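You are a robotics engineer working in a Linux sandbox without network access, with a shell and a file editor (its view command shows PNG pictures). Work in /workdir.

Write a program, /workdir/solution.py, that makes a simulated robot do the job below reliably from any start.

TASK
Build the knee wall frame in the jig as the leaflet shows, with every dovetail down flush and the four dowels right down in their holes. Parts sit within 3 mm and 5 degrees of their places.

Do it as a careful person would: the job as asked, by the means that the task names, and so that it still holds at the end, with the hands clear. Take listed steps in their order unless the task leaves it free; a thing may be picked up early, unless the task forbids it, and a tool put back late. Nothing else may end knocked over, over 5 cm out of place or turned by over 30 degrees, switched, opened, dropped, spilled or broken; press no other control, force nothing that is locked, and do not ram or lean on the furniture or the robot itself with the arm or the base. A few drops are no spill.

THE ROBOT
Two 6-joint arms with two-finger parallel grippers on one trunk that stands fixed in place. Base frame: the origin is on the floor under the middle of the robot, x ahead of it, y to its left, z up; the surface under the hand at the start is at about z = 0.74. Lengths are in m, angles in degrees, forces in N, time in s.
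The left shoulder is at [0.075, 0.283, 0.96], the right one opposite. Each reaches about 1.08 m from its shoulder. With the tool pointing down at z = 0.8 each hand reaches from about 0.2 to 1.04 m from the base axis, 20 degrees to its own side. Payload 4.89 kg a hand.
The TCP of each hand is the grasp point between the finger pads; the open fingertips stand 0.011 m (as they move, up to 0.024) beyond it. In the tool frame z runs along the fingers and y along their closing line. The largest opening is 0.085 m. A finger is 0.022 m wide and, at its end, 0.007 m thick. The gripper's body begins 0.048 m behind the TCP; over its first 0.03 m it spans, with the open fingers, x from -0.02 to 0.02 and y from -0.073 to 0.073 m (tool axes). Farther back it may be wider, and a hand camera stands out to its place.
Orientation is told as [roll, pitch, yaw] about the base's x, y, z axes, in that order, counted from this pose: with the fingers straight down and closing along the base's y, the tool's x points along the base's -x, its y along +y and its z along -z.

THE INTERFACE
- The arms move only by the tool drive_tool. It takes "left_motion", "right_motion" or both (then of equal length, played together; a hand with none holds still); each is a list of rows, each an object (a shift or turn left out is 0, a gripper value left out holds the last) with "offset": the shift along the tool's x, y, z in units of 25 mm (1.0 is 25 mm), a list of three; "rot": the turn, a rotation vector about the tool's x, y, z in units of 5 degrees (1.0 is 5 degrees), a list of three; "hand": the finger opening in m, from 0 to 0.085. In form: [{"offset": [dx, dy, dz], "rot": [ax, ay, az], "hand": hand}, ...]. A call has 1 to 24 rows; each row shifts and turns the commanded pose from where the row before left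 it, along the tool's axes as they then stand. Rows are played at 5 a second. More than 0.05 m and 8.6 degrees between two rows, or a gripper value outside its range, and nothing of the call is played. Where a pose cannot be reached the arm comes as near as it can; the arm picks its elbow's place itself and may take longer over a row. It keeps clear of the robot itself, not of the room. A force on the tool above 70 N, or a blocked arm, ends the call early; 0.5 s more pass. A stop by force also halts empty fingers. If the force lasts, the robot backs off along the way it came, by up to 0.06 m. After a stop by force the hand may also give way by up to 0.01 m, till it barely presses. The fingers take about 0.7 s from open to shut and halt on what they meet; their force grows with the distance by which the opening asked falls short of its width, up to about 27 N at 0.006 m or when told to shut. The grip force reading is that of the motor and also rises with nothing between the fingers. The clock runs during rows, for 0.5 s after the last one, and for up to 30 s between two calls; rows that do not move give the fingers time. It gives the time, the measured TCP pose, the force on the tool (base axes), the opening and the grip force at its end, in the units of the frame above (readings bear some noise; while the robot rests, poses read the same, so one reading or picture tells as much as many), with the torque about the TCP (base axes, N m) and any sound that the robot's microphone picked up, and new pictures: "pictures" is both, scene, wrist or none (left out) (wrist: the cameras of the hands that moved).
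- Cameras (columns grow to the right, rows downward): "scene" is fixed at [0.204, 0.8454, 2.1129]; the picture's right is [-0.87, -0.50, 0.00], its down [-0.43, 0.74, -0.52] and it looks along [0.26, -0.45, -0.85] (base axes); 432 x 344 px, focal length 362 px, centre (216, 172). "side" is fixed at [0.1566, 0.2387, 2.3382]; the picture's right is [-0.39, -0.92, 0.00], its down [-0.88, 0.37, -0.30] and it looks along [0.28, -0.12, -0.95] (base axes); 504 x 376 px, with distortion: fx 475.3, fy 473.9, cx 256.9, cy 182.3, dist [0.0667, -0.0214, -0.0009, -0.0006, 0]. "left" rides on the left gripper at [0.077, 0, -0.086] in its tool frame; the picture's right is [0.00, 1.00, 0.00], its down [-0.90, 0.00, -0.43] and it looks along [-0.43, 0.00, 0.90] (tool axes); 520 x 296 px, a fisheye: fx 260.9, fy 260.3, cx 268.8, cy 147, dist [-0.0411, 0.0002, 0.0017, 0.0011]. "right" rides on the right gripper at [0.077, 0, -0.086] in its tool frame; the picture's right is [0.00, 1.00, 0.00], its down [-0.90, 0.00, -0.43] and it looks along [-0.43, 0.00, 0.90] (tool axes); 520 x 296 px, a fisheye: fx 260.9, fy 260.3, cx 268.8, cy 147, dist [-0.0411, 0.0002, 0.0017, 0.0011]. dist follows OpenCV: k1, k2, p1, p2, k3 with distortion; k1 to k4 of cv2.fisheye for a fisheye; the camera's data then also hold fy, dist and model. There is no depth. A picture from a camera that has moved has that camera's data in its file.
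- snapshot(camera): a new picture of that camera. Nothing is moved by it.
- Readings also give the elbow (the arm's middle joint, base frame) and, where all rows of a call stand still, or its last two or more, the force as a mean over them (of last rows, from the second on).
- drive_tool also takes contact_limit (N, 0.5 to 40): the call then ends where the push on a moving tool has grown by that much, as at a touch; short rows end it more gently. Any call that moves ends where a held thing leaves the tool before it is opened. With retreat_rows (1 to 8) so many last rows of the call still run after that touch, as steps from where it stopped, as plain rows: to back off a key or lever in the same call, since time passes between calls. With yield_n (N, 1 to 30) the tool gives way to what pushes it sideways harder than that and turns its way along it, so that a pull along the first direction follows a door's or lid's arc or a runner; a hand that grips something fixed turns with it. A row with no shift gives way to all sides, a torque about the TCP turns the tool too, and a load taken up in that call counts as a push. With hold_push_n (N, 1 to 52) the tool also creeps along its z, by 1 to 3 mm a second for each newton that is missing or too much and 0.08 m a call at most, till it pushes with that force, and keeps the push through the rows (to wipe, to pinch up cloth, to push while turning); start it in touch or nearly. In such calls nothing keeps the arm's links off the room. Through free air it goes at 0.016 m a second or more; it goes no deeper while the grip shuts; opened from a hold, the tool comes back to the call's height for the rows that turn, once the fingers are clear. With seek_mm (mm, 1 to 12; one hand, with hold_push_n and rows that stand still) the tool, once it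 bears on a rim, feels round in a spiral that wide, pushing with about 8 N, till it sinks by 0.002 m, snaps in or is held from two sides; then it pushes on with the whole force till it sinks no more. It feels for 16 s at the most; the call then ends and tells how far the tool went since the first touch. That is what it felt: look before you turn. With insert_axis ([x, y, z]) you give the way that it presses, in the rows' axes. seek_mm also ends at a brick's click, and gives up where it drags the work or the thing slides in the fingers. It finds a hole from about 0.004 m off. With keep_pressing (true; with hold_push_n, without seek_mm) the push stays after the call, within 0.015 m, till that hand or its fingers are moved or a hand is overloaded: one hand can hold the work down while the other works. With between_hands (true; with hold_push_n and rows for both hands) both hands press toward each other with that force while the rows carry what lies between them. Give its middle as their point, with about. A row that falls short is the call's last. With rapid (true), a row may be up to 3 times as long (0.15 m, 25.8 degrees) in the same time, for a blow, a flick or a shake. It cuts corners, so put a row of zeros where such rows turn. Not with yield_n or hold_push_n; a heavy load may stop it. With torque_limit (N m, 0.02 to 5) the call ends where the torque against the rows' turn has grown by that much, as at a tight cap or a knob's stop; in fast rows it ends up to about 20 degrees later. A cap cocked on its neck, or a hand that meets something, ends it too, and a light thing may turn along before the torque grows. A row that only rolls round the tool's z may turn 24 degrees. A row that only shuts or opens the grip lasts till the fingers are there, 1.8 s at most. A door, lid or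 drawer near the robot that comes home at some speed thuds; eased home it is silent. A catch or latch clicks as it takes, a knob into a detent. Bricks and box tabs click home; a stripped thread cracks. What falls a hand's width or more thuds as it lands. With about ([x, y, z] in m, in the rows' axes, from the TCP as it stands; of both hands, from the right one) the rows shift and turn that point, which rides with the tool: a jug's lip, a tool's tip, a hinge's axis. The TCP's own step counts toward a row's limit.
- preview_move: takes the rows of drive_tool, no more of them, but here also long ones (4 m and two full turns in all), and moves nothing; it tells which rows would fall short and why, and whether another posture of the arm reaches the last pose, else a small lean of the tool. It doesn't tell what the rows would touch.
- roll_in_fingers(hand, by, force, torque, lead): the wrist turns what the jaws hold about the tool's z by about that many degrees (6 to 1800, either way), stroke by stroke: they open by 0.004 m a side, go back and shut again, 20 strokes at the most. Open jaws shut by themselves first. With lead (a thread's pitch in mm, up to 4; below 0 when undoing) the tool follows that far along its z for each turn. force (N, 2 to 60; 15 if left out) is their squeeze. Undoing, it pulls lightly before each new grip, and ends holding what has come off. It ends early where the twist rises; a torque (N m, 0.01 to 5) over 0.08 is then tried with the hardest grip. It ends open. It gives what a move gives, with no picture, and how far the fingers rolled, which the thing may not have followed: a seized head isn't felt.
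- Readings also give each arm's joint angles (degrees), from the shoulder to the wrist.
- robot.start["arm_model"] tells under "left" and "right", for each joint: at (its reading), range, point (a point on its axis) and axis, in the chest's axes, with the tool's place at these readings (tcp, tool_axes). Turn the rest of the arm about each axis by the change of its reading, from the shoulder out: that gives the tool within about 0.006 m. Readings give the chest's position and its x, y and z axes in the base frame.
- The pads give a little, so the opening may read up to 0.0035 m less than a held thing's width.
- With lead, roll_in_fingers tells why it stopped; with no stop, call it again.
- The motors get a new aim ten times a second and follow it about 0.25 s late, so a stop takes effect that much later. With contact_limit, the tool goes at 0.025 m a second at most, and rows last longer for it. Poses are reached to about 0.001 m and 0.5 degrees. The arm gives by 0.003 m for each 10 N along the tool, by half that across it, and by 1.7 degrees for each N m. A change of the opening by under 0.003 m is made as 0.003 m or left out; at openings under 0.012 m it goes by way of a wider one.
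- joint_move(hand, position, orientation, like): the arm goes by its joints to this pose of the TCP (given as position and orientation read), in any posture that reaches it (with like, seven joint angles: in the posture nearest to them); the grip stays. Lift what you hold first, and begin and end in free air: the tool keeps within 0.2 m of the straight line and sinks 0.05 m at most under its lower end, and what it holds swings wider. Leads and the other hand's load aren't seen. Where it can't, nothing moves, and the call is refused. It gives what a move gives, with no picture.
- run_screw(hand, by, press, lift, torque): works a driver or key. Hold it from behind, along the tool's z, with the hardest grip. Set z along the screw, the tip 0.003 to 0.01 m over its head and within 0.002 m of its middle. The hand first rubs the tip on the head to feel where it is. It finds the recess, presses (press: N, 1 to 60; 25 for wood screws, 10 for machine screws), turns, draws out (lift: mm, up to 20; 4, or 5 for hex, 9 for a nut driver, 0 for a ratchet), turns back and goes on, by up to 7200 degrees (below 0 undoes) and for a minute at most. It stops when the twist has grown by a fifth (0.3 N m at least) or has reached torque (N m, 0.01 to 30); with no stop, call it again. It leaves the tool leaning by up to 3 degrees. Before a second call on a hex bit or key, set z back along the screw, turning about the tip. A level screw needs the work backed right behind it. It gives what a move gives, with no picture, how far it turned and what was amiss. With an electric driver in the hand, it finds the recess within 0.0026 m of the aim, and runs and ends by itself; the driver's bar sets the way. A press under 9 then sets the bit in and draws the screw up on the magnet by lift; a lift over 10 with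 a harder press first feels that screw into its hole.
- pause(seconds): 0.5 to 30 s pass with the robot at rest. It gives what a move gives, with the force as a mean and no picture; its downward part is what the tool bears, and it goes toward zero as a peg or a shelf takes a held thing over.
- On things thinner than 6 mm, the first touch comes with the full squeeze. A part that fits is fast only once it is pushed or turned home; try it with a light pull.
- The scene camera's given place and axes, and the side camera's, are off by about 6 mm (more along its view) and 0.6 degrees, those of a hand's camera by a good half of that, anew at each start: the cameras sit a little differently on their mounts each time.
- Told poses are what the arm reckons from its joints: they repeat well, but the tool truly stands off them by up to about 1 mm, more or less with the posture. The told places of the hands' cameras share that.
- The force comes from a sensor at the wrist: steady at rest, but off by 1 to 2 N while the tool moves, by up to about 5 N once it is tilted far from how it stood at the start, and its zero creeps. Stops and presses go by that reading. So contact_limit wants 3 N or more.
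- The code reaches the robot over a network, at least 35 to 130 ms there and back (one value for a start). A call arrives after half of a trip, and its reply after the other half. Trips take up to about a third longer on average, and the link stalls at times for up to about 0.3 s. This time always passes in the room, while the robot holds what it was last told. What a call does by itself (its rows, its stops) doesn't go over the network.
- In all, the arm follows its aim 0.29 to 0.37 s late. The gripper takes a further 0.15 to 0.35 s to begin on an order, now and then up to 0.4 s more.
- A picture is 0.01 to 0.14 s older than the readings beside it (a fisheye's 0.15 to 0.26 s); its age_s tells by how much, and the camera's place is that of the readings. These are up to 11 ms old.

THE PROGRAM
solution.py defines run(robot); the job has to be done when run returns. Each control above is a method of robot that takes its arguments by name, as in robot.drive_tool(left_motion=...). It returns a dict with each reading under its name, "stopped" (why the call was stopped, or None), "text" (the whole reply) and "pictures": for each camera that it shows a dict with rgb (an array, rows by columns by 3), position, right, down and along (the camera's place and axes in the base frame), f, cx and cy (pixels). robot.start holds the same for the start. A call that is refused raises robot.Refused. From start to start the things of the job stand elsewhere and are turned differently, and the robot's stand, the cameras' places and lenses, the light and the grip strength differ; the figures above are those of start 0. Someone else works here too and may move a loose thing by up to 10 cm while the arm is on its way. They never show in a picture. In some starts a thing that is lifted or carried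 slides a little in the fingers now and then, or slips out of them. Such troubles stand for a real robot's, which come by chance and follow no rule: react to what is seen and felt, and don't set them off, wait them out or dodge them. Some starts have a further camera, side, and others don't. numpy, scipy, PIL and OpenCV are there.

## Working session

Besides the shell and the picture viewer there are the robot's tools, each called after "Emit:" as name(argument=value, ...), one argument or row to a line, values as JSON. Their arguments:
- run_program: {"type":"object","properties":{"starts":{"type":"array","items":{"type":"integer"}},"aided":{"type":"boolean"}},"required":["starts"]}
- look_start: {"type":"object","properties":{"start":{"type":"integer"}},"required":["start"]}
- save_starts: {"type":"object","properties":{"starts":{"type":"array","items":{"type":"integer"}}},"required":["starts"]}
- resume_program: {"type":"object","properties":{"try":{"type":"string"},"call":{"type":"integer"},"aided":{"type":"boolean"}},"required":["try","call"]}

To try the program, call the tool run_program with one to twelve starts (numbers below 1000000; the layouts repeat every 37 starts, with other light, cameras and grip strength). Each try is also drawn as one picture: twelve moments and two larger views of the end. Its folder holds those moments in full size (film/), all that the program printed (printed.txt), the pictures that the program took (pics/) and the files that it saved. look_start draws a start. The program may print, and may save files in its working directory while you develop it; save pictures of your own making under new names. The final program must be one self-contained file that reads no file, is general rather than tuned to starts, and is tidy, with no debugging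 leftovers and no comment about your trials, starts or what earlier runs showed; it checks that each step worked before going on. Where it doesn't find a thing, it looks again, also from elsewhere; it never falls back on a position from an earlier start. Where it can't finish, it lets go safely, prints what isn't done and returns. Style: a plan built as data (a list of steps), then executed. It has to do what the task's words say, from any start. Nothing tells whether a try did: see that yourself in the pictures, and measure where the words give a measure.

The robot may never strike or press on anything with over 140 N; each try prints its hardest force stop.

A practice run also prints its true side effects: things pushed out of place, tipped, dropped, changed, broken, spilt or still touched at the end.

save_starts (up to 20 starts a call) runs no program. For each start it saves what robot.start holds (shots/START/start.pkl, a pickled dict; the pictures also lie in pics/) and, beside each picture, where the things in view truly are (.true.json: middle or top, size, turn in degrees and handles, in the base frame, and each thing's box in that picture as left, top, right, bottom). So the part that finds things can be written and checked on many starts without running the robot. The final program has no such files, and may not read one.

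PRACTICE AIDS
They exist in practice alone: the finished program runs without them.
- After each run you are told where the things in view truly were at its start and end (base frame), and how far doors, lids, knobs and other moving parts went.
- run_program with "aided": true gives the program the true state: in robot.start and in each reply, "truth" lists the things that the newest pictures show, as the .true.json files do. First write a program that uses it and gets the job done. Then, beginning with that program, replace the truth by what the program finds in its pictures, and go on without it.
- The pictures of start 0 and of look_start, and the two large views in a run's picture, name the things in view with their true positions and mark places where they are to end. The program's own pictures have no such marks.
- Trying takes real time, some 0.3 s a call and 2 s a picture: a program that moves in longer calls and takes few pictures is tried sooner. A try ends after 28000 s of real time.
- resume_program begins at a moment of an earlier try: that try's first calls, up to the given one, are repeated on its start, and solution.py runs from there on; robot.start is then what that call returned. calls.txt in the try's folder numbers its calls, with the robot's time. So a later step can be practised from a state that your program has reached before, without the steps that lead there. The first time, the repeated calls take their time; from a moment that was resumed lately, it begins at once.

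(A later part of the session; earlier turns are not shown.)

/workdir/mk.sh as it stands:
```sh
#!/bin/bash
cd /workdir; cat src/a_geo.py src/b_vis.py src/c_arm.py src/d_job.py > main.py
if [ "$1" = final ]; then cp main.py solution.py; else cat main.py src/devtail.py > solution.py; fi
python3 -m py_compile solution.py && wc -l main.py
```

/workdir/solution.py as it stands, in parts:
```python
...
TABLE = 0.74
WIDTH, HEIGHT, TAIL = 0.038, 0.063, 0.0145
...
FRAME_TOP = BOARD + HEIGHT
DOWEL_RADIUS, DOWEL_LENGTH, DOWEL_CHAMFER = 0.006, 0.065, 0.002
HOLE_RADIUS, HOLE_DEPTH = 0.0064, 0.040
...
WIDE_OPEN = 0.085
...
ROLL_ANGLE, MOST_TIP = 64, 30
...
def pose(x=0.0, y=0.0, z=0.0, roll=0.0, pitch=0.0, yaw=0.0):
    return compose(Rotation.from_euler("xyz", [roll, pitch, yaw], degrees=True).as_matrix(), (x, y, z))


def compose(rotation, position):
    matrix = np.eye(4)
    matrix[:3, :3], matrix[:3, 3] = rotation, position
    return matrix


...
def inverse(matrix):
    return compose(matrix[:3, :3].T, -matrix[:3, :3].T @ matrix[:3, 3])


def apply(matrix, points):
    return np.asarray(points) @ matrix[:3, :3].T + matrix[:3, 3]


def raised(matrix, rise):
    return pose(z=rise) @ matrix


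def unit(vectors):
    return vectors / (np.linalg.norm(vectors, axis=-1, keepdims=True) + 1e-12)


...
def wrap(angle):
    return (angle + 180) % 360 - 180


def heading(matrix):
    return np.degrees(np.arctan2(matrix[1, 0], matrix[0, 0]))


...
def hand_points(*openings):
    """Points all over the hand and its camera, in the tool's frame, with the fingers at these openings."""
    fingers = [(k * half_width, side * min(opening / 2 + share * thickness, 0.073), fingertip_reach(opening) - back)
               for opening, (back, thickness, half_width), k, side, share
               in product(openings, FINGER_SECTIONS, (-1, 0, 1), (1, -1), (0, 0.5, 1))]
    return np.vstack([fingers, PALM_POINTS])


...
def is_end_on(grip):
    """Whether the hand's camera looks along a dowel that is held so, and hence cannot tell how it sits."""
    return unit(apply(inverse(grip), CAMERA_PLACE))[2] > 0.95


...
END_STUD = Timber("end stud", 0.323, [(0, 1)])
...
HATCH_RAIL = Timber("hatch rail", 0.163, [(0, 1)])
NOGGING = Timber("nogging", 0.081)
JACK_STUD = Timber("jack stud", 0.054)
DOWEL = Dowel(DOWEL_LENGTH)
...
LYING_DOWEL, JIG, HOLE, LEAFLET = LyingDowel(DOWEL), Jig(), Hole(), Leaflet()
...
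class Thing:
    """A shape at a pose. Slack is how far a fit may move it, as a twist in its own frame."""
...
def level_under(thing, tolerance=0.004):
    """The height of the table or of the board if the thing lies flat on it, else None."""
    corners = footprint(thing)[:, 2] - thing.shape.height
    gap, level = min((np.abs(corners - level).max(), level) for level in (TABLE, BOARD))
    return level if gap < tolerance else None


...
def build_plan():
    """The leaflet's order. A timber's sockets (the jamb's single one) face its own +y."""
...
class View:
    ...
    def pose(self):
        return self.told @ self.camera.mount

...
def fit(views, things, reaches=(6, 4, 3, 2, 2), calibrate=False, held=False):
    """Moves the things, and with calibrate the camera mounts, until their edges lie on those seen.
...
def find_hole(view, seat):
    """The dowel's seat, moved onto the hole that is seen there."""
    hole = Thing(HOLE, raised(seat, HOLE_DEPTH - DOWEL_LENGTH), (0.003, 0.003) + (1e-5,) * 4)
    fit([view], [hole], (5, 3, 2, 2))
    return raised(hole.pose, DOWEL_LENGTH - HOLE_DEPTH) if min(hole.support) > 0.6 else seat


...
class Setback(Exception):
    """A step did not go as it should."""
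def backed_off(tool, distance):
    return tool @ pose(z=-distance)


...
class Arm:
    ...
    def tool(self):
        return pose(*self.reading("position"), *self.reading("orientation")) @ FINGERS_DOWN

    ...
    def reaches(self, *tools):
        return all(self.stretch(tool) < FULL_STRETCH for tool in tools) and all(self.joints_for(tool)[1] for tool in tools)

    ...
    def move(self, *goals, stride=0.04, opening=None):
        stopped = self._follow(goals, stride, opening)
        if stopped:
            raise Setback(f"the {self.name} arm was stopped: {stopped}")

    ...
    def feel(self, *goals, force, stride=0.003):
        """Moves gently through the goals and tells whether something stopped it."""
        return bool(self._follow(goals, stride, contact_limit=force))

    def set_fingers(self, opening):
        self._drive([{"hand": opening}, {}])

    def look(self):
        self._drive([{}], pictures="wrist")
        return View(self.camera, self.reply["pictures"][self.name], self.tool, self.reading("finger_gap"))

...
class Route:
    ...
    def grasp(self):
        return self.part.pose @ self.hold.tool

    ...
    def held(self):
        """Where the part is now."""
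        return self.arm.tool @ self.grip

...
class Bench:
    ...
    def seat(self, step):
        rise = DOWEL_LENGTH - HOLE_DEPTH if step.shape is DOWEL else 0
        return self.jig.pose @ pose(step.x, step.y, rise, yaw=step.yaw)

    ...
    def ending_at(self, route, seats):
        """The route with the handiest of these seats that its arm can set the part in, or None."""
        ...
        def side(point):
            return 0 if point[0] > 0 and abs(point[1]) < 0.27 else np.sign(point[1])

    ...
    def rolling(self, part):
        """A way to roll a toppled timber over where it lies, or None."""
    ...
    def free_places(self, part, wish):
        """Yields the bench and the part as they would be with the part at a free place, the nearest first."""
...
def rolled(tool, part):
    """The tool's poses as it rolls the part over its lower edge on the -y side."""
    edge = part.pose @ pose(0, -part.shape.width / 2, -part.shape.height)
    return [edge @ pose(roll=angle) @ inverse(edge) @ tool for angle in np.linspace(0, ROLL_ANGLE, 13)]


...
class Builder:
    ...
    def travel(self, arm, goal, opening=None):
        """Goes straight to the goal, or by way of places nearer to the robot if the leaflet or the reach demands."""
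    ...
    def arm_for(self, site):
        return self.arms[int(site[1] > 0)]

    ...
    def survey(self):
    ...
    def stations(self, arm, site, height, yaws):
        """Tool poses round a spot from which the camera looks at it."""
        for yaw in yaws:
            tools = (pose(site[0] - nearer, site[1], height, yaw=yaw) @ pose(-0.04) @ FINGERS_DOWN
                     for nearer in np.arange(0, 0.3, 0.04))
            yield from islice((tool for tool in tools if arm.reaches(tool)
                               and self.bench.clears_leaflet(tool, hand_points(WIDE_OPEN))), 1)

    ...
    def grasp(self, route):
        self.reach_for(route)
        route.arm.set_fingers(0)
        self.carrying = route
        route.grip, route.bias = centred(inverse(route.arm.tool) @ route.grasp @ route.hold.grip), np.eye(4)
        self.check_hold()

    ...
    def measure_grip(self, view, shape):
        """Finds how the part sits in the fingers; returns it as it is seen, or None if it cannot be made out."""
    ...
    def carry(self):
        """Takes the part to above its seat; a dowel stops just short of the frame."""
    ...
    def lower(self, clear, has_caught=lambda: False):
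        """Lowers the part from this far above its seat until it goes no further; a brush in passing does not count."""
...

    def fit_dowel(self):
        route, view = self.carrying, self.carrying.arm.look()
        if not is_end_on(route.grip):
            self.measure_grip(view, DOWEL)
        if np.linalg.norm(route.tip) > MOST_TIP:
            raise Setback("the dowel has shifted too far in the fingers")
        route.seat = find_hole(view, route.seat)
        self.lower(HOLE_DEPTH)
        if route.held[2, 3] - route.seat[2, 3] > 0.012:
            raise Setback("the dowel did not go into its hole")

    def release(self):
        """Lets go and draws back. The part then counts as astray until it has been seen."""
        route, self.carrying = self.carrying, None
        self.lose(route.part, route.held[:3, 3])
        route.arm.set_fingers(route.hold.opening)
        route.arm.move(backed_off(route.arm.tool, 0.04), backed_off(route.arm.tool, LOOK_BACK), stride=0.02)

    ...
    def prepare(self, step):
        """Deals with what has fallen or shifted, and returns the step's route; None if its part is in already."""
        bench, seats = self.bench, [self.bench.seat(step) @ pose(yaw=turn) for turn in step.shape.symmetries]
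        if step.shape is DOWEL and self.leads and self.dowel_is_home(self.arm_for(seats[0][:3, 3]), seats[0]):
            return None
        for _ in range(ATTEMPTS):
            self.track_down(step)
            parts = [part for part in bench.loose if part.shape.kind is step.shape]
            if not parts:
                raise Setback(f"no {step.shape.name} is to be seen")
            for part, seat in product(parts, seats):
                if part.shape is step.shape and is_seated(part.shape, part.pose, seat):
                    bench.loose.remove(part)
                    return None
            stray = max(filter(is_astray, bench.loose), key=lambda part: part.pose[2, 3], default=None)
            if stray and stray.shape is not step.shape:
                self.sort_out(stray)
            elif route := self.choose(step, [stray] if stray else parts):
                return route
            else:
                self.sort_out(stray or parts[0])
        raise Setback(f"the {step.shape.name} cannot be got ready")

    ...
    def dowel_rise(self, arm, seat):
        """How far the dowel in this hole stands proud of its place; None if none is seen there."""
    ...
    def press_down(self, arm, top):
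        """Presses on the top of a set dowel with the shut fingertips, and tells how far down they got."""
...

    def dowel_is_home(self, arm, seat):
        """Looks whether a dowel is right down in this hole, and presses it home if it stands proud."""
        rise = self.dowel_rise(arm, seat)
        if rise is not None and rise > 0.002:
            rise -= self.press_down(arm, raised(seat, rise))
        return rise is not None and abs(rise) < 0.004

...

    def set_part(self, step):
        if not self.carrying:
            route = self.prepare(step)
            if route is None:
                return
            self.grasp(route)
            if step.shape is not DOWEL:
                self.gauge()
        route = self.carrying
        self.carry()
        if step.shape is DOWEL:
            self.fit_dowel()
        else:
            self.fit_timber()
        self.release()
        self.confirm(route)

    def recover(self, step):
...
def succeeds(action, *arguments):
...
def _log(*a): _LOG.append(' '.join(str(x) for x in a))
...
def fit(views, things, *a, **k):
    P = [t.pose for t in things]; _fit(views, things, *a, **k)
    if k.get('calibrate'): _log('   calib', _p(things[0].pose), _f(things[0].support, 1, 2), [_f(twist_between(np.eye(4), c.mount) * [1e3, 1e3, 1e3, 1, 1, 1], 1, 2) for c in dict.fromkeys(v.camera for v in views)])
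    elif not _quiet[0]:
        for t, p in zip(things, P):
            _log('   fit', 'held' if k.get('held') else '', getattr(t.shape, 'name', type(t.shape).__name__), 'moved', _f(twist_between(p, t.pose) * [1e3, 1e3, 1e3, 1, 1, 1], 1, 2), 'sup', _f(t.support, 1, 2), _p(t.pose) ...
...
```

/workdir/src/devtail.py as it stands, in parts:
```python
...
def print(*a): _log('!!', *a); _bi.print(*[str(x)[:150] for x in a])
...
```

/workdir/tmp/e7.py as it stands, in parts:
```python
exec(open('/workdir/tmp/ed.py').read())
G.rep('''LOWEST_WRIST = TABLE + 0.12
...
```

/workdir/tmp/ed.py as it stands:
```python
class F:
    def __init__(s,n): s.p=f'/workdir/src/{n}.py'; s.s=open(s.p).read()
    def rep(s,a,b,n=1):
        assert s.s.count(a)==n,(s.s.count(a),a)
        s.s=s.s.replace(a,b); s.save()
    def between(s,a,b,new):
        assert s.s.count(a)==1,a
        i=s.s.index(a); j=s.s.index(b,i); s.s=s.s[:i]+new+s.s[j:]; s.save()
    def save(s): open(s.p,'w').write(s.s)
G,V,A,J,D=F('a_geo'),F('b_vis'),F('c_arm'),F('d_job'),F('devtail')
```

```bash
cd /workdir; grep -n "def find_hole" -A22 src/b_vis.py; grep -n "def find_held" -A40 src/b_vis.py; cat src/harness.py; cat src/devtail.py; cat tmp/z3.py; cat tmp/ok.py
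```

```text
201:def find_hole(view, seat):
202-    """The dowel's seat, moved onto the hole that is seen there."""
203-    hole = Thing(HOLE, raised(seat, HOLE_DEPTH - DOWEL_LENGTH), (0.003, 0.003) + (1e-5,) * 4)
204-    fit([view], [hole], (5, 3, 2, 2))
205-    return raised(hole.pose, DOWEL_LENGTH - HOLE_DEPTH) if min(hole.support) > 0.6 else seat
206-
207-
208-# ---------------------------------------------------------------- searching the table
209-
210-class Grid:
211-    """A level raster over the table: rows run along y, columns along x."""
212-
213-    def __init__(self, middle, half_size, cell=0.002):
214-        self.cell, self.corner = cell, np.subtract(middle, half_size)
215-        self.xy = np.dstack(np.meshgrid(*(np.arange(0, 2 * half, cell) for half in half_size))) + self.corner
216-
217-    def at(self, z):
218-        return np.dstack([self.xy, np.full(self.xy.shape[:2], z)]).astype(np.float32)
219-
220-    def fill(self, layer, corners, value):
221-        cv2.fillPoly(layer, [np.round((corners[:, :2] - self.corner) / self.cell).astype(np.int32)], value)
222-
223-    def mean(self, layer, corners):
180:def find_held(view, shape, grip):
181-    """The part between the pads: where it was, else slid, else tipped. None if it cannot be made out."""
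182-    def search(pitch, shifts, slack):
183-        held = Thing(shape, view.tool @ pose(pitch=pitch) @ grip, slack)
184-        scan([view], held, held.pose @ shifts, 0.0012, held=True)
185-        fit([view], [held], held=True)
186-        return held
187-
188-    play, free = min(shape.length / 2 + 0.006, 0.03), (0.003, 0.0005, 0.003, 0.3, 3, 0.3)
189-    slack = (0.0002, 0.0005, 0.003, 0.3, 0.3, 0.3) if shape.kind is DOWEL else free
190-    found = [(search(0, [pose(y=aside) for aside in np.linspace(-0.002, 0.002, 9)], slack), 0)]
191-    if min(found[-1][0].support) < 0.7:
192-        found.append((search(0, [pose(z=rise) for rise in np.arange(-0.032, 0.024, 0.0005)], slack), 0.03))
193-    if min(found[-1][0].support) < 0.7:
194-        most = 100 if isinstance(shape, Solid) else 40
195-        shifts = np.array([pose(x, 0, z) for x, z in product(np.arange(-play, play, 0.002), np.arange(-0.03, 0.02, 0.002))])
196-        found += [(search(pitch, shifts, free), 0.15) for pitch in range(-most, most + 1, 4)]
197-    held, _ = max(found, key=lambda entry: np.mean(entry[0].support) - entry[1])
198-    return held if min(held.support) > 0.4 else None
199-
200-
201-def find_hole(view, seat):
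202-    """The dowel's seat, moved onto the hole that is seen there."""
203-    hole = Thing(HOLE, raised(seat, HOLE_DEPTH - DOWEL_LENGTH), (0.003, 0.003) + (1e-5,) * 4)
204-    fit([view], [hole], (5, 3, 2, 2))
205-    return raised(hole.pose, DOWEL_LENGTH - HOLE_DEPTH) if min(hole.support) > 0.6 else seat
206-
207-
208-# ---------------------------------------------------------------- searching the table
209-
210-class Grid:
211-    """A level raster over the table: rows run along y, columns along x."""
212-
213-    def __init__(self, middle, half_size, cell=0.002):
214-        self.cell, self.corner = cell, np.subtract(middle, half_size)
215-        self.xy = np.dstack(np.meshgrid(*(np.arange(0, 2 * half, cell) for half in half_size))) + self.corner
216-
217-    def at(self, z):
218-        return np.dstack([self.xy, np.full(self.xy.shape[:2], z)]).astype(np.float32)
219-
220-    def fill(self, layer, corners, value):

# ---- dev harness: forced drops
_H = dict(rows=None, n=0)
_rng = None
_drive0 = Arm._drive
def _drive(s, rows, **o):
    if _H['rows'] is not None and not o and 'offset' in rows[0]:
        if _H['rows'] < len(rows):
            k = _H['rows']; _H['rows'] = None; rows = [dict(r) for r in rows[:k + 4]]
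            spin = _rng.normal(size=3) * (0.4, 0.3, 0.0)
            for r in rows[max(k - 1, 0):k + 2]:
                v = np.add(r['rot'], spin); r['rot'] = (v * min(1, 1.7 / (np.linalg.norm(v) + 1e-9))).tolist()
            rows[max(k - 1, 0)]['hand'] = min(s.reading('finger_gap') + 0.02, 0.085)
            _drive0(s, rows); _drive0(s, [{'hand': 0}, {}, {}]); _log('   FORCED DROP'); return 'forced'
        _H['rows'] -= len(rows)
    return _drive0(s, rows, **o)
Arm._drive = _drive
_carry0 = Builder.carry
_dropped = Counter()
def _carry(s):
    global _rng
    if _rng is None: _rng = np.random.default_rng(int(abs(s.bench.jig.pose[:2, 3].sum()) * 1e7) + SEED)
    st = s.todo[0]; r = s.carrying
    if _dropped[st] < REPEAT and s.is_bound_for(r, st) and not r.setbacks:
        _dropped[st] += 1
        if _rng.random() < CHANCE.get(st.shape, CHANCE.get(None, 0)):
            way = [r.held] + (s.bench.way_round(r, r.held[:3, 3]) if st.shape is DOWEL else [r.seat])
            d = np.linalg.norm(np.diff([m[:2, 3] for m in way], axis=0), axis=1).sum()
            _H['rows'] = int(_rng.integers(5, 10) if _rng.random() < 0.35 else _rng.integers(10, 12 + d / 0.03))
    try: return _carry0(s)
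    finally: _H['rows'] = None
Builder.carry = _carry
def _attempt(s, step, old=Builder.attempt):
    ok = old(s, step)
    if not ok: _log('!! GAVE UP'); _bi.print('GAVE UP', step)
    return ok
Builder.attempt = _attempt
ATTEMPTS, SEARCHES, REPEAT = 5, 1, 1
def print(*a):
    _log('!!', *a)
    if 'forced' not in str(a[0]) and 'Not done' not in str(a[0]) and _H.get('last') != a[0]: _bi.print(*[str(x)[:110] for x in a])
    _H['last'] = a[0]
_sort0 = Builder.sort_out
def _sort(s, part):
    try: return _sort0(s, part)
    except Setback as e:
        if 'no way' in str(e):
            _H['n'] += 1
            if _H['n'] > 1: s.searches = 9
        raise
Builder.sort_out = _sort


# ======== development logging
import pickle as _pk, time as _tm, traceback as _tb, builtins as _bi
_LOG, _REC = [], []
def _log(*a): _LOG.append(' '.join(str(x) for x in a))
def _f(v, k=1000, n=1): return '[' + ' '.join(f'{x*k:.{n}f}' for x in np.ravel(v)) + ']'
def _p(m): return _f(m[:3, 3]) + _f(Rotation.from_matrix(m[:3, :3]).as_euler('xyz', degrees=True), 1)
class _Proxy:
    def __init__(s, r): s.r, s.start, s.Refused, s.n = r, r.start, r.Refused, 0
    def __getattr__(s, name):
        def call(**kw):
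            s.n += 1
            try: R = getattr(s.r, name)(**kw)
            except s.Refused as e:
                _REC.append(str(e)); _log(f'#{s.n} REFUSED', e); raise
            c = dict(R); c['pictures'] = {k: {a: b for a, b in v.items() if a != 'rgb'} for k, v in (R.get('pictures') or {}).items()}; _REC.append(c)
            h = 'left' if 'left_motion' in kw else 'right'
            o = {k: v for k, v in kw.items() if 'motion' not in k}
            if 'pictures' in o: _log(f'#{s.n} pic {h}', [(t['name'][:5], t['centre'], t['yaw'], t['tilt']) for t in R.get('truth', []) if np.linalg.norm(np.subtract(t['centre'], R[h + '_position'])[:2]) < 0.06] or '')
            else: _log(f'#{s.n} {h[0]} t{R["t"]:.0f} n{len(kw.get(h + "_motion", []))}', _f(R[h + '_position']), _f(R[h + '_orientation'], 1), 'F' + _f(R[h + '_contact_force'], 1), 'T' + _f(R[h + '_wrist_torque'], 1, 2), f'g{R[h + "_finger_gap"]*1000:.1f}', o or '', R['stopped'] or '')
            return R
        return call
_fit = fit
_quiet = [0]
def fit(views, things, *a, **k):
    P = [t.pose for t in things]; _fit(views, things, *a, **k)
    if k.get('calibrate'): _log('   calib', _p(things[0].pose), _f(things[0].support, 1, 2), [_f(twist_between(np.eye(4), c.mount) * [1e3, 1e3, 1e3, 1, 1, 1], 1, 2) for c in dict.fromkeys(v.camera for v in views)])
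    elif not _quiet[0]:
        for t, p in zip(things, P):
            _log('   fit', 'held' if k.get('held') else '', getattr(t.shape, 'name', type(t.shape).__name__), 'moved', _f(twist_between(p, t.pose) * [1e3, 1e3, 1e3, 1, 1, 1], 1, 2), 'sup', _f(t.support, 1, 2), _p(t.pose), ('tool ' + _p(inverse(views[0].tool) @ t.pose)) if k.get('held') else '')
def _wrap(cls, name, before=None, after=None):
    old = getattr(cls, name)
    def new(s, *a, **k):
        if before: before(s, *a)
        r = old(s, *a, **k)
        if after: after(s, r, *a)
        return r
    setattr(cls, name, new)
def _q(n): _quiet[0] += n
def _n(t): return t.shape.name[:5] + ('' if not isinstance(t.shape, Toppled) else '/side' if t.shape.width > 0.05 else '/down') + ('/lying' if t.shape is LYING_DOWEL else '')
def _stock(s): _log('   stock', '; '.join(_n(t) + _p(t.pose) + _f(t.support, 1, 2) for t in s.bench.loose))
_find_held = find_held
def find_held(view, shape, grip):
    _q(1); t = _find_held(view, shape, grip); _q(-1)
    _log('   held', type(shape).__name__, *(('moved', _f(twist_between(view.tool @ grip, t.pose) * [1e3, 1e3, 1e3, 1, 1, 1], 1, 1), 'sup', _f(t.support, 1, 2), _p(t.pose), 'tool', _p(inverse(view.tool) @ t.pose)) if t else ('NONE', _p(grip))))
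    return t
_wrap(Builder, 'survey', lambda s, *a: _q(1), lambda s, r, *a: (_q(-1), _stock(s)))
_seen = []
def _insp(s, r, site):
    _q(-1); _log('   found', '; '.join(_n(t) + _p(t.pose) + _f(t.support, 1, 2) for t in s.bench.loose if t not in _seen), 'unknown', _f(r), 'missing', [k.name for k in s.missing().elements()])
    T = {(t['name'][:10], tuple(t['centre']), t['yaw'], t['tilt']) for R in _REC[-14:] if isinstance(R, dict) for t in R.get('truth', []) if np.linalg.norm(np.subtract(t['centre'], site)[:2]) < 0.3 and (t['tilt'] > 1 or not 0.77 < t['centre'][2] < 0.81)}
    if T: _log('   truth', T)
def _insp0(s, site): _q(1); _seen[:] = s.bench.loose; _log('   SITE', _f(site))
_wrap(Builder, 'inspect', _insp0, _insp)
_wrap(Builder, 'set_part', lambda s, st: _log('==', st))
_wrap(Builder, 'roll_over', lambda s, st: _log('   ROLL'))
_wrap(Builder, 'move_aside', lambda s, st: _log('   ASIDE'))
_wrap(Builder, 'slide', lambda s, st: _log('   SLIDE'))
_wrap(Builder, 'reach_for', lambda s, r: _log('   route', _n(r.part), r.arm.name, 'cost', round(r.cost), 'open', round(r.hold.opening, 3), 'grip', _p(r.hold.grip), 'grasp', _p(r.grasp @ FINGERS_DOWN), 'seat', _p(r.seat) if r.seat is not None else ''))
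def print(*a): _log('!!', *a); _bi.print(*[str(x)[:150] for x in a])
_run = run
def run(robot):
    t0 = _tm.process_time()
    try: _run(_Proxy(robot))
    except BaseException: _log(_tb.format_exc()); _bi.print(_tb.format_exc()[-600:])
    finally:
        _log('cpu', round(_tm.process_time() - t0))
        open('log.txt', 'w').write('\n'.join(_LOG) + '\n')
        st = dict(robot.start); st['pictures'] = {}
        _pk.dump((st, _REC), open('rec.pkl', 'wb'))
import sys
exec(open('/workdir/tmp/fromlog.py').read())
b,B=bench_of('023_start141'); B.leaflet.pose=B.jig.pose@pose(0.30,0.225,TABLE-FRAME_TOP)
B.placed=[Thing(st.shape,B.seat(st)) for st in b.todo[:15]]; del b.todo[:15]
p=Thing(LYING_DOWEL,PP('862.5 59.9 752','0 0 87.3')); B.loose=[p]; O=Obstacles(B.things(without=p))
print(_p(B.jig.pose), len(list(islice(B.takes(p,p.shape.holds),50))), len(list(islice(B.takes(p,p.shape.pushes),50))))
R_=sorted(((O.room(p.pose@h.tool,h.points),h) for h in p.shape.holds),key=lambda x:-x[0])[:12]
for r,h in R_: print(round(r*1e3,1),h.cost,h.span,h.opening,_p(h.tool),B.has_room(p.pose@h.tool,h,O),[a.reaches(p.pose@h.tool) for a in b.arms])
for t in islice(B.takes(p,p.shape.pushes),16): print('push',t.arm.name,round(t.cost),t.hold.opening,_p(t.hold.tool))
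print(B.way_out(p))
import sys,glob,re
for f in sorted(glob.glob(f'/workdir/runs/{sys.argv[1]}_*/log.txt')):
    t=open(f).read(); print(f.split('/')[-2],'DONE' if 'built and dow' in t else 'FAIL','slips',len(re.findall(r'^#.*held thing left',t,re.M)),'forced',t.count('FORCED'),'sites',t.count('SITE'),'roll',t.count('ROLL'),'aside',t.count('ASIDE'),'slide',t.count('SLIDE'),re.findall(r'cpu \d+',t))
```

```bash
cd /workdir; cat > tmp/hh.py <<'E'
import glob,re,numpy as np
M=[]
for f in glob.glob('/workdir/runs/02[0-3]_*/log.txt'):
    for m in re.finditer(r'fit  Hole moved \[([^\]]*)\] sup \[([^\]]*)\]',open(f).read()):
        v=np.array(m[1].split(),float); s=np.array(m[2].split(),float); M.append((np.hypot(*v[:2]),s.min()))
M=np.array(M); ok=M[:,1]>0.6
print(len(M),ok.sum(),np.percentile(M[ok,0],[50,75,90,95,99,100]).round(2))
E
python3 tmp/hh.py; grep -n "class View" -A48 src/b_vis.py; sed -n '/^#770 /,/^#790 /p' runs/023_start139/log.txt | cut -c1-220
```

```text
179 176 [0.6  0.84 1.26 1.57 1.94 3.47]
12:class View:
13-    """One picture of a hand camera, with the tool's pose at that moment."""
14-
15-    def __init__(self, camera, picture, tool, opening):
16-        self.camera, self.lens, self.tool, self.rgb = camera, picture, tool, picture["rgb"]
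17-        axes = np.array([picture["right"], picture["down"], picture["along"]]).T
18-        self.told = compose(Rotation.from_matrix(axes).as_matrix(), picture["position"])
19-        self.field = np.zeros(self.rgb.shape[:2], np.uint8)
20-        cv2.circle(self.field, (round(picture["cx"]), round(picture["cy"])), round(1.04 * picture["f"]), 1, -1)
21-        self.field[[0, 1, -2, -1]] = self.field[:, [0, 1, -2, -1]] = 0
22-        self.clear = self.field & ~self._fingers(opening)
23-
24-    def _fingers(self, opening):
25-        tip, pad = fingertip_reach(opening), opening / 2
26-        finger = [(0.013, pad - 0.003, tip + 0.002), (0.013, pad + 0.010, tip + 0.002),
27-                  (0.016, pad + 0.015, tip - 0.035), (0.016, pad - 0.003, tip - 0.045)]
28-        links = [(0.02, pad - 0.001, tip - 0.04), (0.02, pad + 0.034, tip - 0.039),
29-                 (0.02, 0.075, -0.08), (0.02, 0.006, -0.07)]
30-        palm = [(0.023, 0, -0.044), (0.023, 0.04, -0.044), (0.023, 0.04, -0.07), (0.023, 0, -0.07)]
31-        mask = np.zeros_like(self.field)
32-        for hull, side in product((finger, links, palm), (1, -1)):
33-            corners = [(k * x, side * y, z) for x, y, z in hull for k in (1, -1)]
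34-            pixels = self.project(apply(inverse(self.pose) @ self.tool, corners))
35-            cv2.fillConvexPoly(mask, cv2.convexHull(pixels.astype(np.int32)), 1)
36-        return mask
37-
38-    @property
39-    def pose(self):
40-        return self.told @ self.camera.mount
41-
42-    @cached_property
43-    def image(self):
44-        """The picture in units of the table's grey. Where bright wood is clipped, its blue tells the rest."""
45-        image = self.rgb / self.camera.grey
46-        lost = np.maximum(image[..., 2:] * (1.43, 1.23, 1) - image, 0)
47-        return (image + lost * ramp(self.rgb.astype(float), 240, 254)).astype(np.float32)
48-
49-    def project(self, points):
50-        """Pixel indices (column, row) of points in the camera's frame."""
51-        lens = self.lens
52-        radius = np.hypot(points[..., 0], points[..., 1]) + 1e-12
53-        angle = np.minimum(np.arctan2(radius, points[..., 2]), 1.4)
54-        scale = angle * np.polyval([*lens["dist"][::-1], 1], angle ** 2) / radius
55-        return np.stack([lens["cx"] - 0.5 + lens["f"] * scale * points[..., 0],
56-                         lens["cy"] - 0.5 + lens["fy"] * scale * points[..., 1]], axis=-1).astype(np.float32)
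57-
58-    def shows(self, pixels, held=False):
59-        """Which of a grid of pixels are in clear view; for a held thing, also those near the fingers."""
60-        return cv2.remap(self.field if held else self.clear, pixels, None, cv2.INTER_NEAREST) > 0
#770 pic left [('jack ', [0.787, 0.387, 0.759], -165.0, 90)]
   found jack /side[788.0 387.9 778.0][0.0 0.0 -164.7][0.98 0.95] unknown [] missing []
   truth {('jack stud', (0.787, 0.387, 0.759), -165.0, 90)}
   ROLL
   route jack /side left cost 15 open 0.071 grip [0.0 0.0 7.1][180.0 0.0 -0.0] grasp [788.0 387.9 785.1][-0.0 -0.0 15.3] seat 
#771 l t1736 n19 [788.8 387.7 924.7] [0.0 0.0 15.1] F[-0.2 -1.1 1.2] T[0.14 -0.04 0.02] g71.3  
#772 pic left [('jack ', [0.787, 0.387, 0.759], -165.0, 90)]
   fit  jack stud moved [0.23 0.17 -0.00 0.00 0.00 -0.12] sup [1.00 0.88] [787.8 387.6 778.0][0.0 0.0 -164.9] 
#773 l t1739 n6 [787.5 387.5 830.0] [0.0 0.0 15.1] F[-0.6 -0.4 0.5] T[0.04 -0.07 0.01] g71.3  
#774 l t1742 n10 [788.2 387.0 785.0] [0.0 0.0 15.1] F[-0.1 0.4 1.4] T[-0.08 -0.02 0.03] g71.3 {'contact_limit': 8} 
#775 l t1744 n2 [788.1 386.9 785.4] [0.1 0.0 15.1] F[-0.1 0.1 1.2] T[-0.03 0.00 0.03] g62.9  
#776 l t1748 n14 [772.6 444.9 790.4] [-63.9 -0.1 15.3] F[-0.7 -2.7 -1.3] T[0.06 -0.18 0.26] g62.9  
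#777 l t1750 n9 [773.2 443.1 786.6] [-63.9 -0.2 15.3] F[-1.1 -2.1 -1.7] T[-0.02 -0.22 0.28] g62.9 {'contact_limit': 4} 
#778 l t1752 n2 [773.2 443.1 786.6] [-63.9 -0.2 14.8] F[-1.4 -2.4 -0.7] T[-0.01 -0.23 0.31] g66.8  
#779 l t1756 n19 [756.1 504.4 817.5] [-63.9 -0.1 14.8] F[-1.3 -2.5 -0.9] T[0.00 -0.25 0.29] g66.8  
#780 l t1758 n4 [755.9 504.4 917.8] [-64.1 -0.2 14.9] F[-1.4 -1.8 -0.6] T[0.00 -0.22 0.29] g66.8  
   SITE [773.2 443.1 786.6]
#781 l t1759 n3 [753.2 515.0 929.7] [-64.2 -0.2 14.9] F[-1.2 -2.1 -1.4] T[-0.08 -0.24 0.28] g66.8  
#782 l t1765 n24 [808.4 463.3 1019.9] [0.0 0.0 -149.6] F[-0.3 -0.4 0.8] T[0.04 -0.04 0.00] g84.8  
#783 l t1766 n1 [808.1 463.7 1019.8] [0.0 -0.1 -149.7] F[-0.5 0.1 0.7] T[-0.03 -0.07 0.00] g84.8  
#784 pic left 
#785 l t1769 n8 [780.2 482.4 1020.3] [0.0 0.2 -100.1] F[-0.3 -0.4 0.7] T[0.04 -0.04 0.01] g84.8  
#786 pic left 
#787 l t1772 n8 [747.4 473.7 1019.7] [0.0 -0.2 -49.9] F[0.8 0.0 0.5] T[-0.02 0.13 0.01] g84.8  
#788 pic left 
#789 l t1776 n8 [732.9 442.8 1021.1] [0.0 0.1 -0.1] F[0.1 0.3 0.8] T[-0.06 0.02 0.02] g84.8  
#790 pic left 
```

```bash
cd /workdir; cp -r src old/src_v7; cat > tmp/e1.py <<'E'
exec(open('/workdir/tmp/ed.py').read())
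J.between('    def fit_dowel(self):','    def release(self):','''    def fit_dowel(self, step):
        """Lowers the dowel into its hole; further tries aim off to either side.

        A dowel that slides up in the fingers stays proud when they meet the frame, and is pressed home later.
        """
        route, view = self.carrying, self.carrying.arm.look()
        if not is_end_on(route.grip):
            self.measure_grip(view, DOWEL)
        if np.linalg.norm(route.tip) > MOST_TIP:
            raise Setback("the dowel has shifted too far in the fingers")
        planned = compose(route.seat[:3, :3], self.bench.seat(step)[:3, 3])
        route.seat = find_hole(view, planned) @ pose((0, 0.0025, -0.0025)[route.setbacks % 3])
        self.lower(HOLE_DEPTH)
        on_the_frame = apply(route.arm.tool, hand_points(DOWEL.width))[:, 2].min() < FRAME_TOP + 0.004
        if route.held[2, 3] - route.seat[2, 3] > (0.028 if on_the_frame else 0.012):
            raise Setback("the dowel did not go into its hole")

''')
J.rep('            self.fit_dowel()\n','            self.fit_dowel(step)\n')
J.between('    def dowel_is_home(self, arm, seat):','    def set_part(self, step):','''    def dowel_is_home(self, seat):
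        """Looks whether a dowel is right down in this hole, and presses it home if it stands proud."""
        arm = self.arm_for(seat[:3, 3])
        rise = self.dowel_rise(arm, seat)
        if rise is not None and rise > 0.002:
            rise -= self.press_down(arm, raised(seat, rise))
        return rise is not None and abs(rise) < 0.004

    def confirm(self, route, step):
        """Checks the part that has just been let go."""
        if route.shape is DOWEL:
            in_place = self.dowel_is_home(self.bench.seat(step))
        else:
            seen = Thing(route.shape, route.seat, (0.001, 0.001, 0.005, 0.3, 1, 0.5))
            fit([route.arm.look()], [seen], (4, 3, 2, 2))
            in_place = seen.support[0] > 0.65 and abs(seen.pose[2, 3] - route.seat[2, 3]) < 0.006
        if not in_place:
            raise Setback(f"the {route.shape.name} is not seen in its place")
        self.leads.pop()

''')
J.rep('self.dowel_is_home(self.arm_for(seats[0][:3, 3]), seats[0])','self.dowel_is_home(seats[0])')
J.rep('self.confirm(route)\n','self.confirm(route, step)\n')
V.between('def find_hole(view, seat):','\n\n# ---------------------------------------------------------------- searching','''def find_hole(view, seat):
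    """The dowel's seat, moved onto the hole that is seen there unless the view only grazes it."""
    hole = Thing(HOLE, raised(seat, HOLE_DEPTH - DOWEL_LENGTH), (0.003, 0.003) + (1e-5,) * 4)
    if unit((view.pose - hole.pose)[:3, 3])[2] < 0.57:
        return seat
    fit([view], [hole], (5, 3, 2, 2))
    return raised(hole.pose, DOWEL_LENGTH - HOLE_DEPTH) if min(hole.support) > 0.6 else seat
''')
E
python3 tmp/e1.py; ./mk.sh
cat > src/rolltest.py <<'E'

# ---- roll test
def _roll(s, route, variant):
    arm, shape = route.arm, route.shape
    s.grasp(route)
    tools = rolled(arm.tool, route.part)
    arm.move(*(raised(tool, 0.002) for tool in tools), stride=0.01)
    arm.feel(raised(tools[-1], -0.002), force=4, stride=0.0005)
    s.carrying = None
    away = -unit(arm.tool[:3, 2] * (1, 1, 0))
    if variant == 'A':
        arm.set_fingers(shape.width + 0.004)
        arm.move(backed_off(arm.tool, 0.07), stride=0.004)
    elif variant == 'B':
        arm.set_fingers(shape.width + 0.006)
        level = pose(*0.02 * away) @ arm.tool
        arm.move(level, backed_off(level, 0.05), stride=0.004)
    elif variant == 'C':
        arm.set_fingers(shape.width + 0.004)
        level = pose(*0.02 * away) @ arm.tool
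        arm.move(level, backed_off(level, 0.05), stride=0.008, opening=shape.width + 0.014)
    arm.move(raised(arm.tool, 0.1))

def _truth(s, arm, site):
    s.travel(arm, next(s.stations(arm, site, 0.98, [0, 40, -40])), WIDE_OPEN); arm.look()
    return min(arm.reply['truth'], key=lambda t: np.linalg.norm(np.subtract(t['centre'], site)[:2]))

def _near(yaw, want): return yaw if abs(wrap(yaw - want)) < 90 else yaw + 180

def _test(robot):
    s = Builder(robot, build_plan()); s.survey(); B = s.bench; out = []
    for kind in (JACK_STUD, NOGGING, HATCH_RAIL, END_STUD):
      try:
        part = next(p for p in B.loose if p.shape is kind); home = None
        for variant in 'ABCABC':
            B.tried = Counter()
            if part.shape is kind:
                takes = list(islice(B.takes(part, kind.holds), 12))
                ghost = Thing(kind.on_side, part.pose if home is None else home); B.loose.remove(part); B.loose.append(ghost); route = None
                for bench, moved in B.free_places(ghost, ghost.pose):
                    if level_under(moved) != TABLE or not bench.rolling(moved): continue
                    edge = moved.pose @ pose(0, -HEIGHT / 2, -WIDTH); up = edge @ pose(0, -WIDTH / 2, HEIGHT)
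                    b2 = copy(B); b2.loose = [p for p in B.loose if p is not ghost]
                    route = next(filter(None, (b2.ending_at(t, [up, up @ pose(yaw=180)]) for t in takes)), None)
                    if route and route.arm.reaches(edge @ pose(roll=-45) @ inverse(edge) @ route.seat @ inverse(route.hold.grip)): break
                B.loose.remove(ghost); B.loose.append(part); home = moved.pose
                s.grasp(route); s.carry(); s.lower(HEIGHT); arm = route.arm; s.carrying = None
                arm.move(*[raised(edge @ pose(roll=-a) @ inverse(edge) @ arm.tool, 0.003) for a in (0, 10, 20, 30, 40, 47)], stride=0.01)
                arm.set_fingers(0.05); arm.move(backed_off(arm.tool, 0.08), stride=0.01)
                t = _truth(s, arm, moved.pose[:3, 3])
                if t['tilt'] < 80: out.append((kind.name[:4], 'topple failed', t['tilt'])); part.pose = pose(*t['centre'][:2], TABLE + HEIGHT, yaw=_near(t['yaw'], heading(route.seat))); continue
                part.shape, part.pose = kind.on_side, pose(*t['centre'][:2], TABLE + WIDTH, yaw=_near(t['yaw'], heading(home)))
            route = B.rolling(part)
            if not route: out.append((kind.name[:4], 'no roll')); break
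            _log('   ROLL', variant); _roll(s, route, variant)
            want = apply(part.pose, (0, -HEIGHT / 2 - WIDTH / 2, 0)); t = _truth(s, route.arm, want)
            ok = t['tilt'] < 10; d = apply(inverse(part.pose), t['centre'])
            out.append((kind.name[:4], variant, 'up' if ok else 'BACK', round(1000 * d[1])))
            part.shape = kind if ok else kind.on_side
            part.pose = pose(*t['centre'][:2], TABLE + part.shape.height, yaw=_near(t['yaw'], heading(part.pose)))
      except Setback as e:
        out.append((kind.name[:4], str(e)[:60]))
        if s.carrying: succeeds(s.release)
    print(' '.join('/'.join(map(str, o)) for o in out[:8])); print(' '.join('/'.join(map(str, o)) for o in out[8:16])); print(' '.join('/'.join(map(str, o)) for o in out[16:]))
_run = _test
E
cat src/rolltest.py >> solution.py; python3 -m py_compile solution.py
```

```text
2019 main.py
```

Emit:
run_program(
  starts=[143,144,145,146],
  aided=true,
)

```text
start 143: the program ran to its end; ended at 693 s after 290 calls; force stops 0; side effects: none; picture: runs/024_start143/film.png
truly, at the start (base frame, m): wall plate middle [0.631, 0.466, 0.772], turned -176.0 degrees; wall plate middle [0.617, -0.17, 0.772], turned 3.0 degrees; end stud middle [0.58, 0.62, 0.772], turned 0.0 degrees; end stud middle [0.639, -0.244, 0.772], turned -179.0 degrees; jamb stud middle [0.589, 0.553, 0.772], turned 2.0 degrees; jamb stud middle [0.547, -0.314, 0.772], turned 2.0 degrees; hatch rail middle [0.516, 0.74, 0.772], turned -4.0 degrees; hatch rail middle [0.691, -0.387, 0.772], turned -2.0 degrees; dovetailed nogging middle [0.687, 0.738, 0.771], turned -77.0 degrees; dovetailed nogging middle [0.928, -0.322, 0.771], turned 34.0 degrees; jack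 stud middle [0.801, 0.669, 0.771], turned -92.0 degrees; jack stud middle [0.703, -0.467, 0.771], turned 39.0 degrees; locating dowel middle [0.895, 0.087, 0.777], turned -90.0 degrees; locating dowel middle [0.895, 0.042, 0.777], turned -90.0 degrees; locating dowel middle [0.895, -0.003, 0.777], turned -90.0 degrees; locating dowel middle [0.895, -0.048, 0.777], turned -90.0 degrees
truly, at the end (base frame, m): wall plate middle [0.631, 0.466, 0.772], turned -176.0 degrees; wall plate middle [0.617, -0.17, 0.772], turned 3.0 degrees; end stud middle [0.589, 0.597, 0.772], turned -12.0 degrees; end stud middle [0.639, -0.244, 0.772], turned -179.0 degrees; jamb stud middle [0.589, 0.54, 0.772], turned -5.0 degrees; jamb stud middle [0.547, -0.308, 0.772], turned 9.0 degrees; hatch rail middle [0.516, 0.74, 0.772], turned -4.0 degrees; hatch rail middle [0.704, -0.399, 0.759], turned -4.0 degrees; dovetailed nogging middle [0.687, 0.755, 0.771], turned 14.0 degrees; dovetailed nogging middle [0.928, -0.322, 0.771], turned 34.0 degrees; jack stud middle [0.801, 0.669, 0.771], turned -92.0 degrees; jack stud middle [0.523, -0.44, 0.759], turned 0.0 degrees; locating dowel middle [0.895, 0.087, 0.777], turned -90.0 degrees; locating dowel middle [0.895, 0.042, 0.777], turned -90.0 degrees; locating dowel middle [0.895, -0.003, 0.777], turned -90.0 degrees; locating dowel middle [0.895, -0.048, 0.777], turned -90.0 degrees
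ine 1682, in grasp
    self.reach_for(route)
    ~~~~~~~~~~~~~~^^^^^^^
  File "solution.py", line 2054, in new
    if before: before(s, *a)
               ~~~~~~^^^^^^^
  File "solution.py", line 2079, in <lambda>
    _wrap(Builder, 'reach_for', lambda s, r: _log('   route', _n(r.part), r.arm.name, 'cost', round(r.cost), 'open', round(r.hold.opening, 3), 'grip', _p(r.hold.grip), 'grasp', _p(r.grasp @ FINGERS_DOWN), 'seat', _p(r.seat) if r.seat is not None else ''))
                                                                 ^^^^^^
AttributeError: 'NoneType' object has no attribute 'part'

start 144: the program ran to its end; ended at 658 s after 309 calls; force stops 0; side effects: none; picture: runs/024_start144/film.png
truly, at the start (base frame, m): wall plate middle [0.564, 0.266, 0.772], turned -178.0 degrees; wall plate middle [0.612, -0.36, 0.772], turned -3.0 degrees; end stud middle [0.457, 0.354, 0.772], turned -179.0 degrees; end stud middle [0.453, -0.46, 0.772], turned -3.0 degrees; jamb stud middle [0.43, 0.565, 0.772], turned -5.0 degrees; jamb stud middle [0.492, -0.536, 0.772], turned 0.0 degrees; hatch rail middle [0.42, 0.436, 0.772], turned -5.0 degrees; hatch rail middle [0.629, -0.613, 0.772], turned 170.0 degrees; dovetailed nogging middle [0.609, 0.429, 0.771], turned -172.0 degrees; dovetailed nogging middle [0.853, -0.462, 0.771], turned -32.0 degrees; jack stud middle [0.731, 0.37, 0.771], turned 45.0 degrees; jack stud middle [0.39, -0.634, 0.771], turned 162.0 degrees; locating dowel middle [0.795, -0.113, 0.777], turned -90.0 degrees; locating dowel middle [0.795, -0.158, 0.777], turned -90.0 degrees; locating dowel middle [0.795, -0.203, 0.777], turned -90.0 degrees; locating dowel middle [0.795, -0.248, 0.777], turned -90.0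 degrees
truly, at the end (base frame, m): wall plate middle [0.564, 0.255, 0.772], turned 178.0 degrees; wall plate middle [0.612, -0.36, 0.772], turned -3.0 degrees; end stud middle [0.457, 0.354, 0.772], turned -179.0 degrees; end stud middle [0.453, -0.46, 0.772], turned -3.0 degrees; jamb stud middle [0.43, 0.565, 0.772], turned -5.0 degrees; jamb stud middle [0.492, -0.536, 0.772], turned 0.0 degrees; hatch rail middle [0.42, 0.436, 0.772], turned -5.0 degrees; hatch rail middle [0.629, -0.613, 0.772], turned 170.0 degrees; dovetailed nogging middle [0.702, 0.531, 0.759], turned 180.0 degrees; dovetailed nogging middle [0.853, -0.462, 0.771], turned -32.0 degrees; jack stud middle [0.764, 0.431, 0.771], turned -14.0 degrees; jack stud middle [0.39, -0.634, 0.771], turned 162.0 degrees; locating dowel middle [0.795, -0.113, 0.777], turned -90.0 degrees; locating dowel middle [0.795, -0.158, 0.777], turned -90.0 degrees; locating dowel middle [0.795, -0.203, 0.777], turned -90.0 degrees; locating dowel middle [0.795, -0.248, 0.777], turned -90.0 degrees
ine 1682, in grasp
    self.reach_for(route)
    ~~~~~~~~~~~~~~^^^^^^^
  File "solution.py", line 2054, in new
    if before: before(s, *a)
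               ~~~~~~^^^^^^^
  File "solution.py", line 2079, in <lambda>
    _wrap(Builder, 'reach_for', lambda s, r: _log('   route', _n(r.part), r.arm.name, 'cost', round(r.cost), 'open', round(r.hold.opening, 3), 'grip', _p(r.hold.grip), 'grasp', _p(r.grasp @ FINGERS_DOWN), 'seat', _p(r.seat) if r.seat is not None else ''))
                                                                 ^^^^^^
AttributeError: 'NoneType' object has no attribute 'part'

start 145: the program ran to its end; ended at 483 s after 204 calls; force stops 0; side effects: knee jack1 is still touched; picture: runs/024_start145/film.png
truly, at the start (base frame, m): wall plate middle [0.558, 0.262, 0.772], turned 177.0 degrees; wall plate middle [0.588, -0.353, 0.772], turned -3.0 degrees; end stud middle [0.501, 0.404, 0.772], turned 3.0 degrees; end stud middle [0.509, -0.45, 0.772], turned 1.0 degrees; jamb stud middle [0.492, 0.336, 0.772], turned 0.0 degrees; jamb stud middle [0.53, -0.52, 0.772], turned 0.0 degrees; hatch rail middle [0.424, 0.563, 0.772], turned 168.0 degrees; hatch rail middle [0.672, -0.634, 0.772], turned 148.0 degrees; dovetailed nogging middle [0.659, 0.528, 0.771], turned 82.0 degrees; dovetailed nogging middle [0.915, -0.362, 0.771], turned 8.0 degrees; jack stud middle [0.714, 0.404, 0.771], turned 91.0 degrees; jack stud middle [0.474, -0.622, 0.771], turned 125.0 degrees; locating dowel middle [0.845, -0.113, 0.777], turned -90.0 degrees; locating dowel middle [0.845, -0.158, 0.777], turned -90.0 degrees; locating dowel middle [0.845, -0.203, 0.777], turned -90.0 degrees; locating dowel middle [0.845, -0.248, 0.777], turned -90.0 degrees
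truly, at the end (base frame, m): wall plate middle [0.557, 0.257, 0.772], turned 177.0 degrees; wall plate middle [0.588, -0.353, 0.772], turned -3.0 degrees; end stud middle [0.599, 0.412, 0.759], turned 0.0 degrees; end stud middle [0.509, -0.45, 0.772], turned 1.0 degrees; jamb stud middle [0.493, 0.302, 0.772], turned -3.0 degrees; jamb stud middle [0.53, -0.52, 0.772], turned 0.0 degrees; hatch rail middle [0.426, 0.534, 0.759], turned -180.0 degrees; hatch rail middle [0.672, -0.634, 0.772], turned 148.0 degrees; dovetailed nogging middle [0.649, 0.537, 0.759], turned 1.0 degrees; dovetailed nogging middle [0.915, -0.362, 0.771], turned 8.0 degrees; jack stud middle [0.729, 0.329, 0.772], turned 90.0 degrees; jack stud middle [0.474, -0.622, 0.771], turned 125.0 degrees; locating dowel middle [0.845, -0.113, 0.777], turned -90.0 degrees; locating dowel middle [0.845, -0.158, 0.777], turned -90.0 degrees; locating dowel middle [0.845, -0.203, 0.777], turned -90.0 degrees; locating dowel middle [0.845, -0.248, 0.777], turned -90.0 degrees
jack/the jack stud is not in the fingers nogg/no roll hatc/A/up/-50 hatc/B/up/-52 hatc/no roll end /topple failed/0 end /the fingers met something on

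start 146: the program ran to its end; ended at 682 s after 301 calls; force stops 0; side effects: none; picture: runs/024_start146/film.png
truly, at the start (base frame, m): wall plate middle [0.507, 0.344, 0.772], turned 179.0 degrees; wall plate middle [0.562, -0.283, 0.772], turned 0.0 degrees; end stud middle [0.547, 0.507, 0.772], turned 0.0 degrees; end stud middle [0.477, -0.343, 0.772], turned 0.0 degrees; jamb stud middle [0.527, 0.424, 0.772], turned -6.0 degrees; jamb stud middle [0.449, -0.414, 0.772], turned -4.0 degrees; hatch rail middle [0.485, 0.58, 0.772], turned -6.0 degrees; hatch rail middle [0.555, -0.535, 0.772], turned -32.0 degrees; dovetailed nogging middle [0.456, 0.663, 0.771], turned -18.0 degrees; dovetailed nogging middle [0.759, -0.42, 0.771], turned 78.0 degrees; jack stud middle [0.8, 0.565, 0.771], turned 104.0 degrees; jack stud middle [0.379, -0.551, 0.771], turned -40.0 degrees; locating dowel middle [0.795, -0.013, 0.777], turned -90.0 degrees; locating dowel middle [0.795, -0.058, 0.777], turned -90.0 degrees; locating dowel middle [0.795, -0.103, 0.777], turned -90.0 degrees; locating dowel middle [0.795, -0.148, 0.777], turned -90.0 degrees
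truly, at the end (base frame, m): wall plate middle [0.507, 0.344, 0.772], turned 179.0 degrees; wall plate middle [0.562, -0.283, 0.772], turned 0.0 degrees; end stud middle [0.545, 0.482, 0.772], turned 3.0 degrees; end stud middle [0.805, 0.569, 0.759], turned 6.0 degrees; jamb stud middle [0.526, 0.416, 0.772], turned -2.0 degrees; jamb stud middle [0.449, -0.414, 0.772], turned -4.0 degrees; hatch rail middle [0.483, 0.651, 0.772], turned -7.0 degrees; hatch rail middle [0.555, -0.535, 0.772], turned -32.0 degrees; dovetailed nogging middle [0.667, 0.662, 0.759], turned 21.0 degrees; dovetailed nogging middle [0.759, -0.42, 0.771], turned 78.0 degrees; jack stud middle [0.761, 0.641, 0.759], turned -179.0 degrees; jack stud middle [0.379, -0.551, 0.771], turned -40.0 degrees; locating dowel middle [0.795, -0.013, 0.777], turned -90.0 degrees; locating dowel middle [0.795, -0.058, 0.777], turned -90.0 degrees; locating dowel middle [0.795, -0.103, 0.777], turned -90.0 degrees; locating dowel middle [0.795, -0.148, 0.777], turned -90.0 degrees
jack/the fingers met something on the way to the jack stud nogg/topple failed/46 nogg/the nogging is no longer where it was hatc/A/up/-52 hatc/B/up/-5
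hatc/C/up/-50 end /no roll
```

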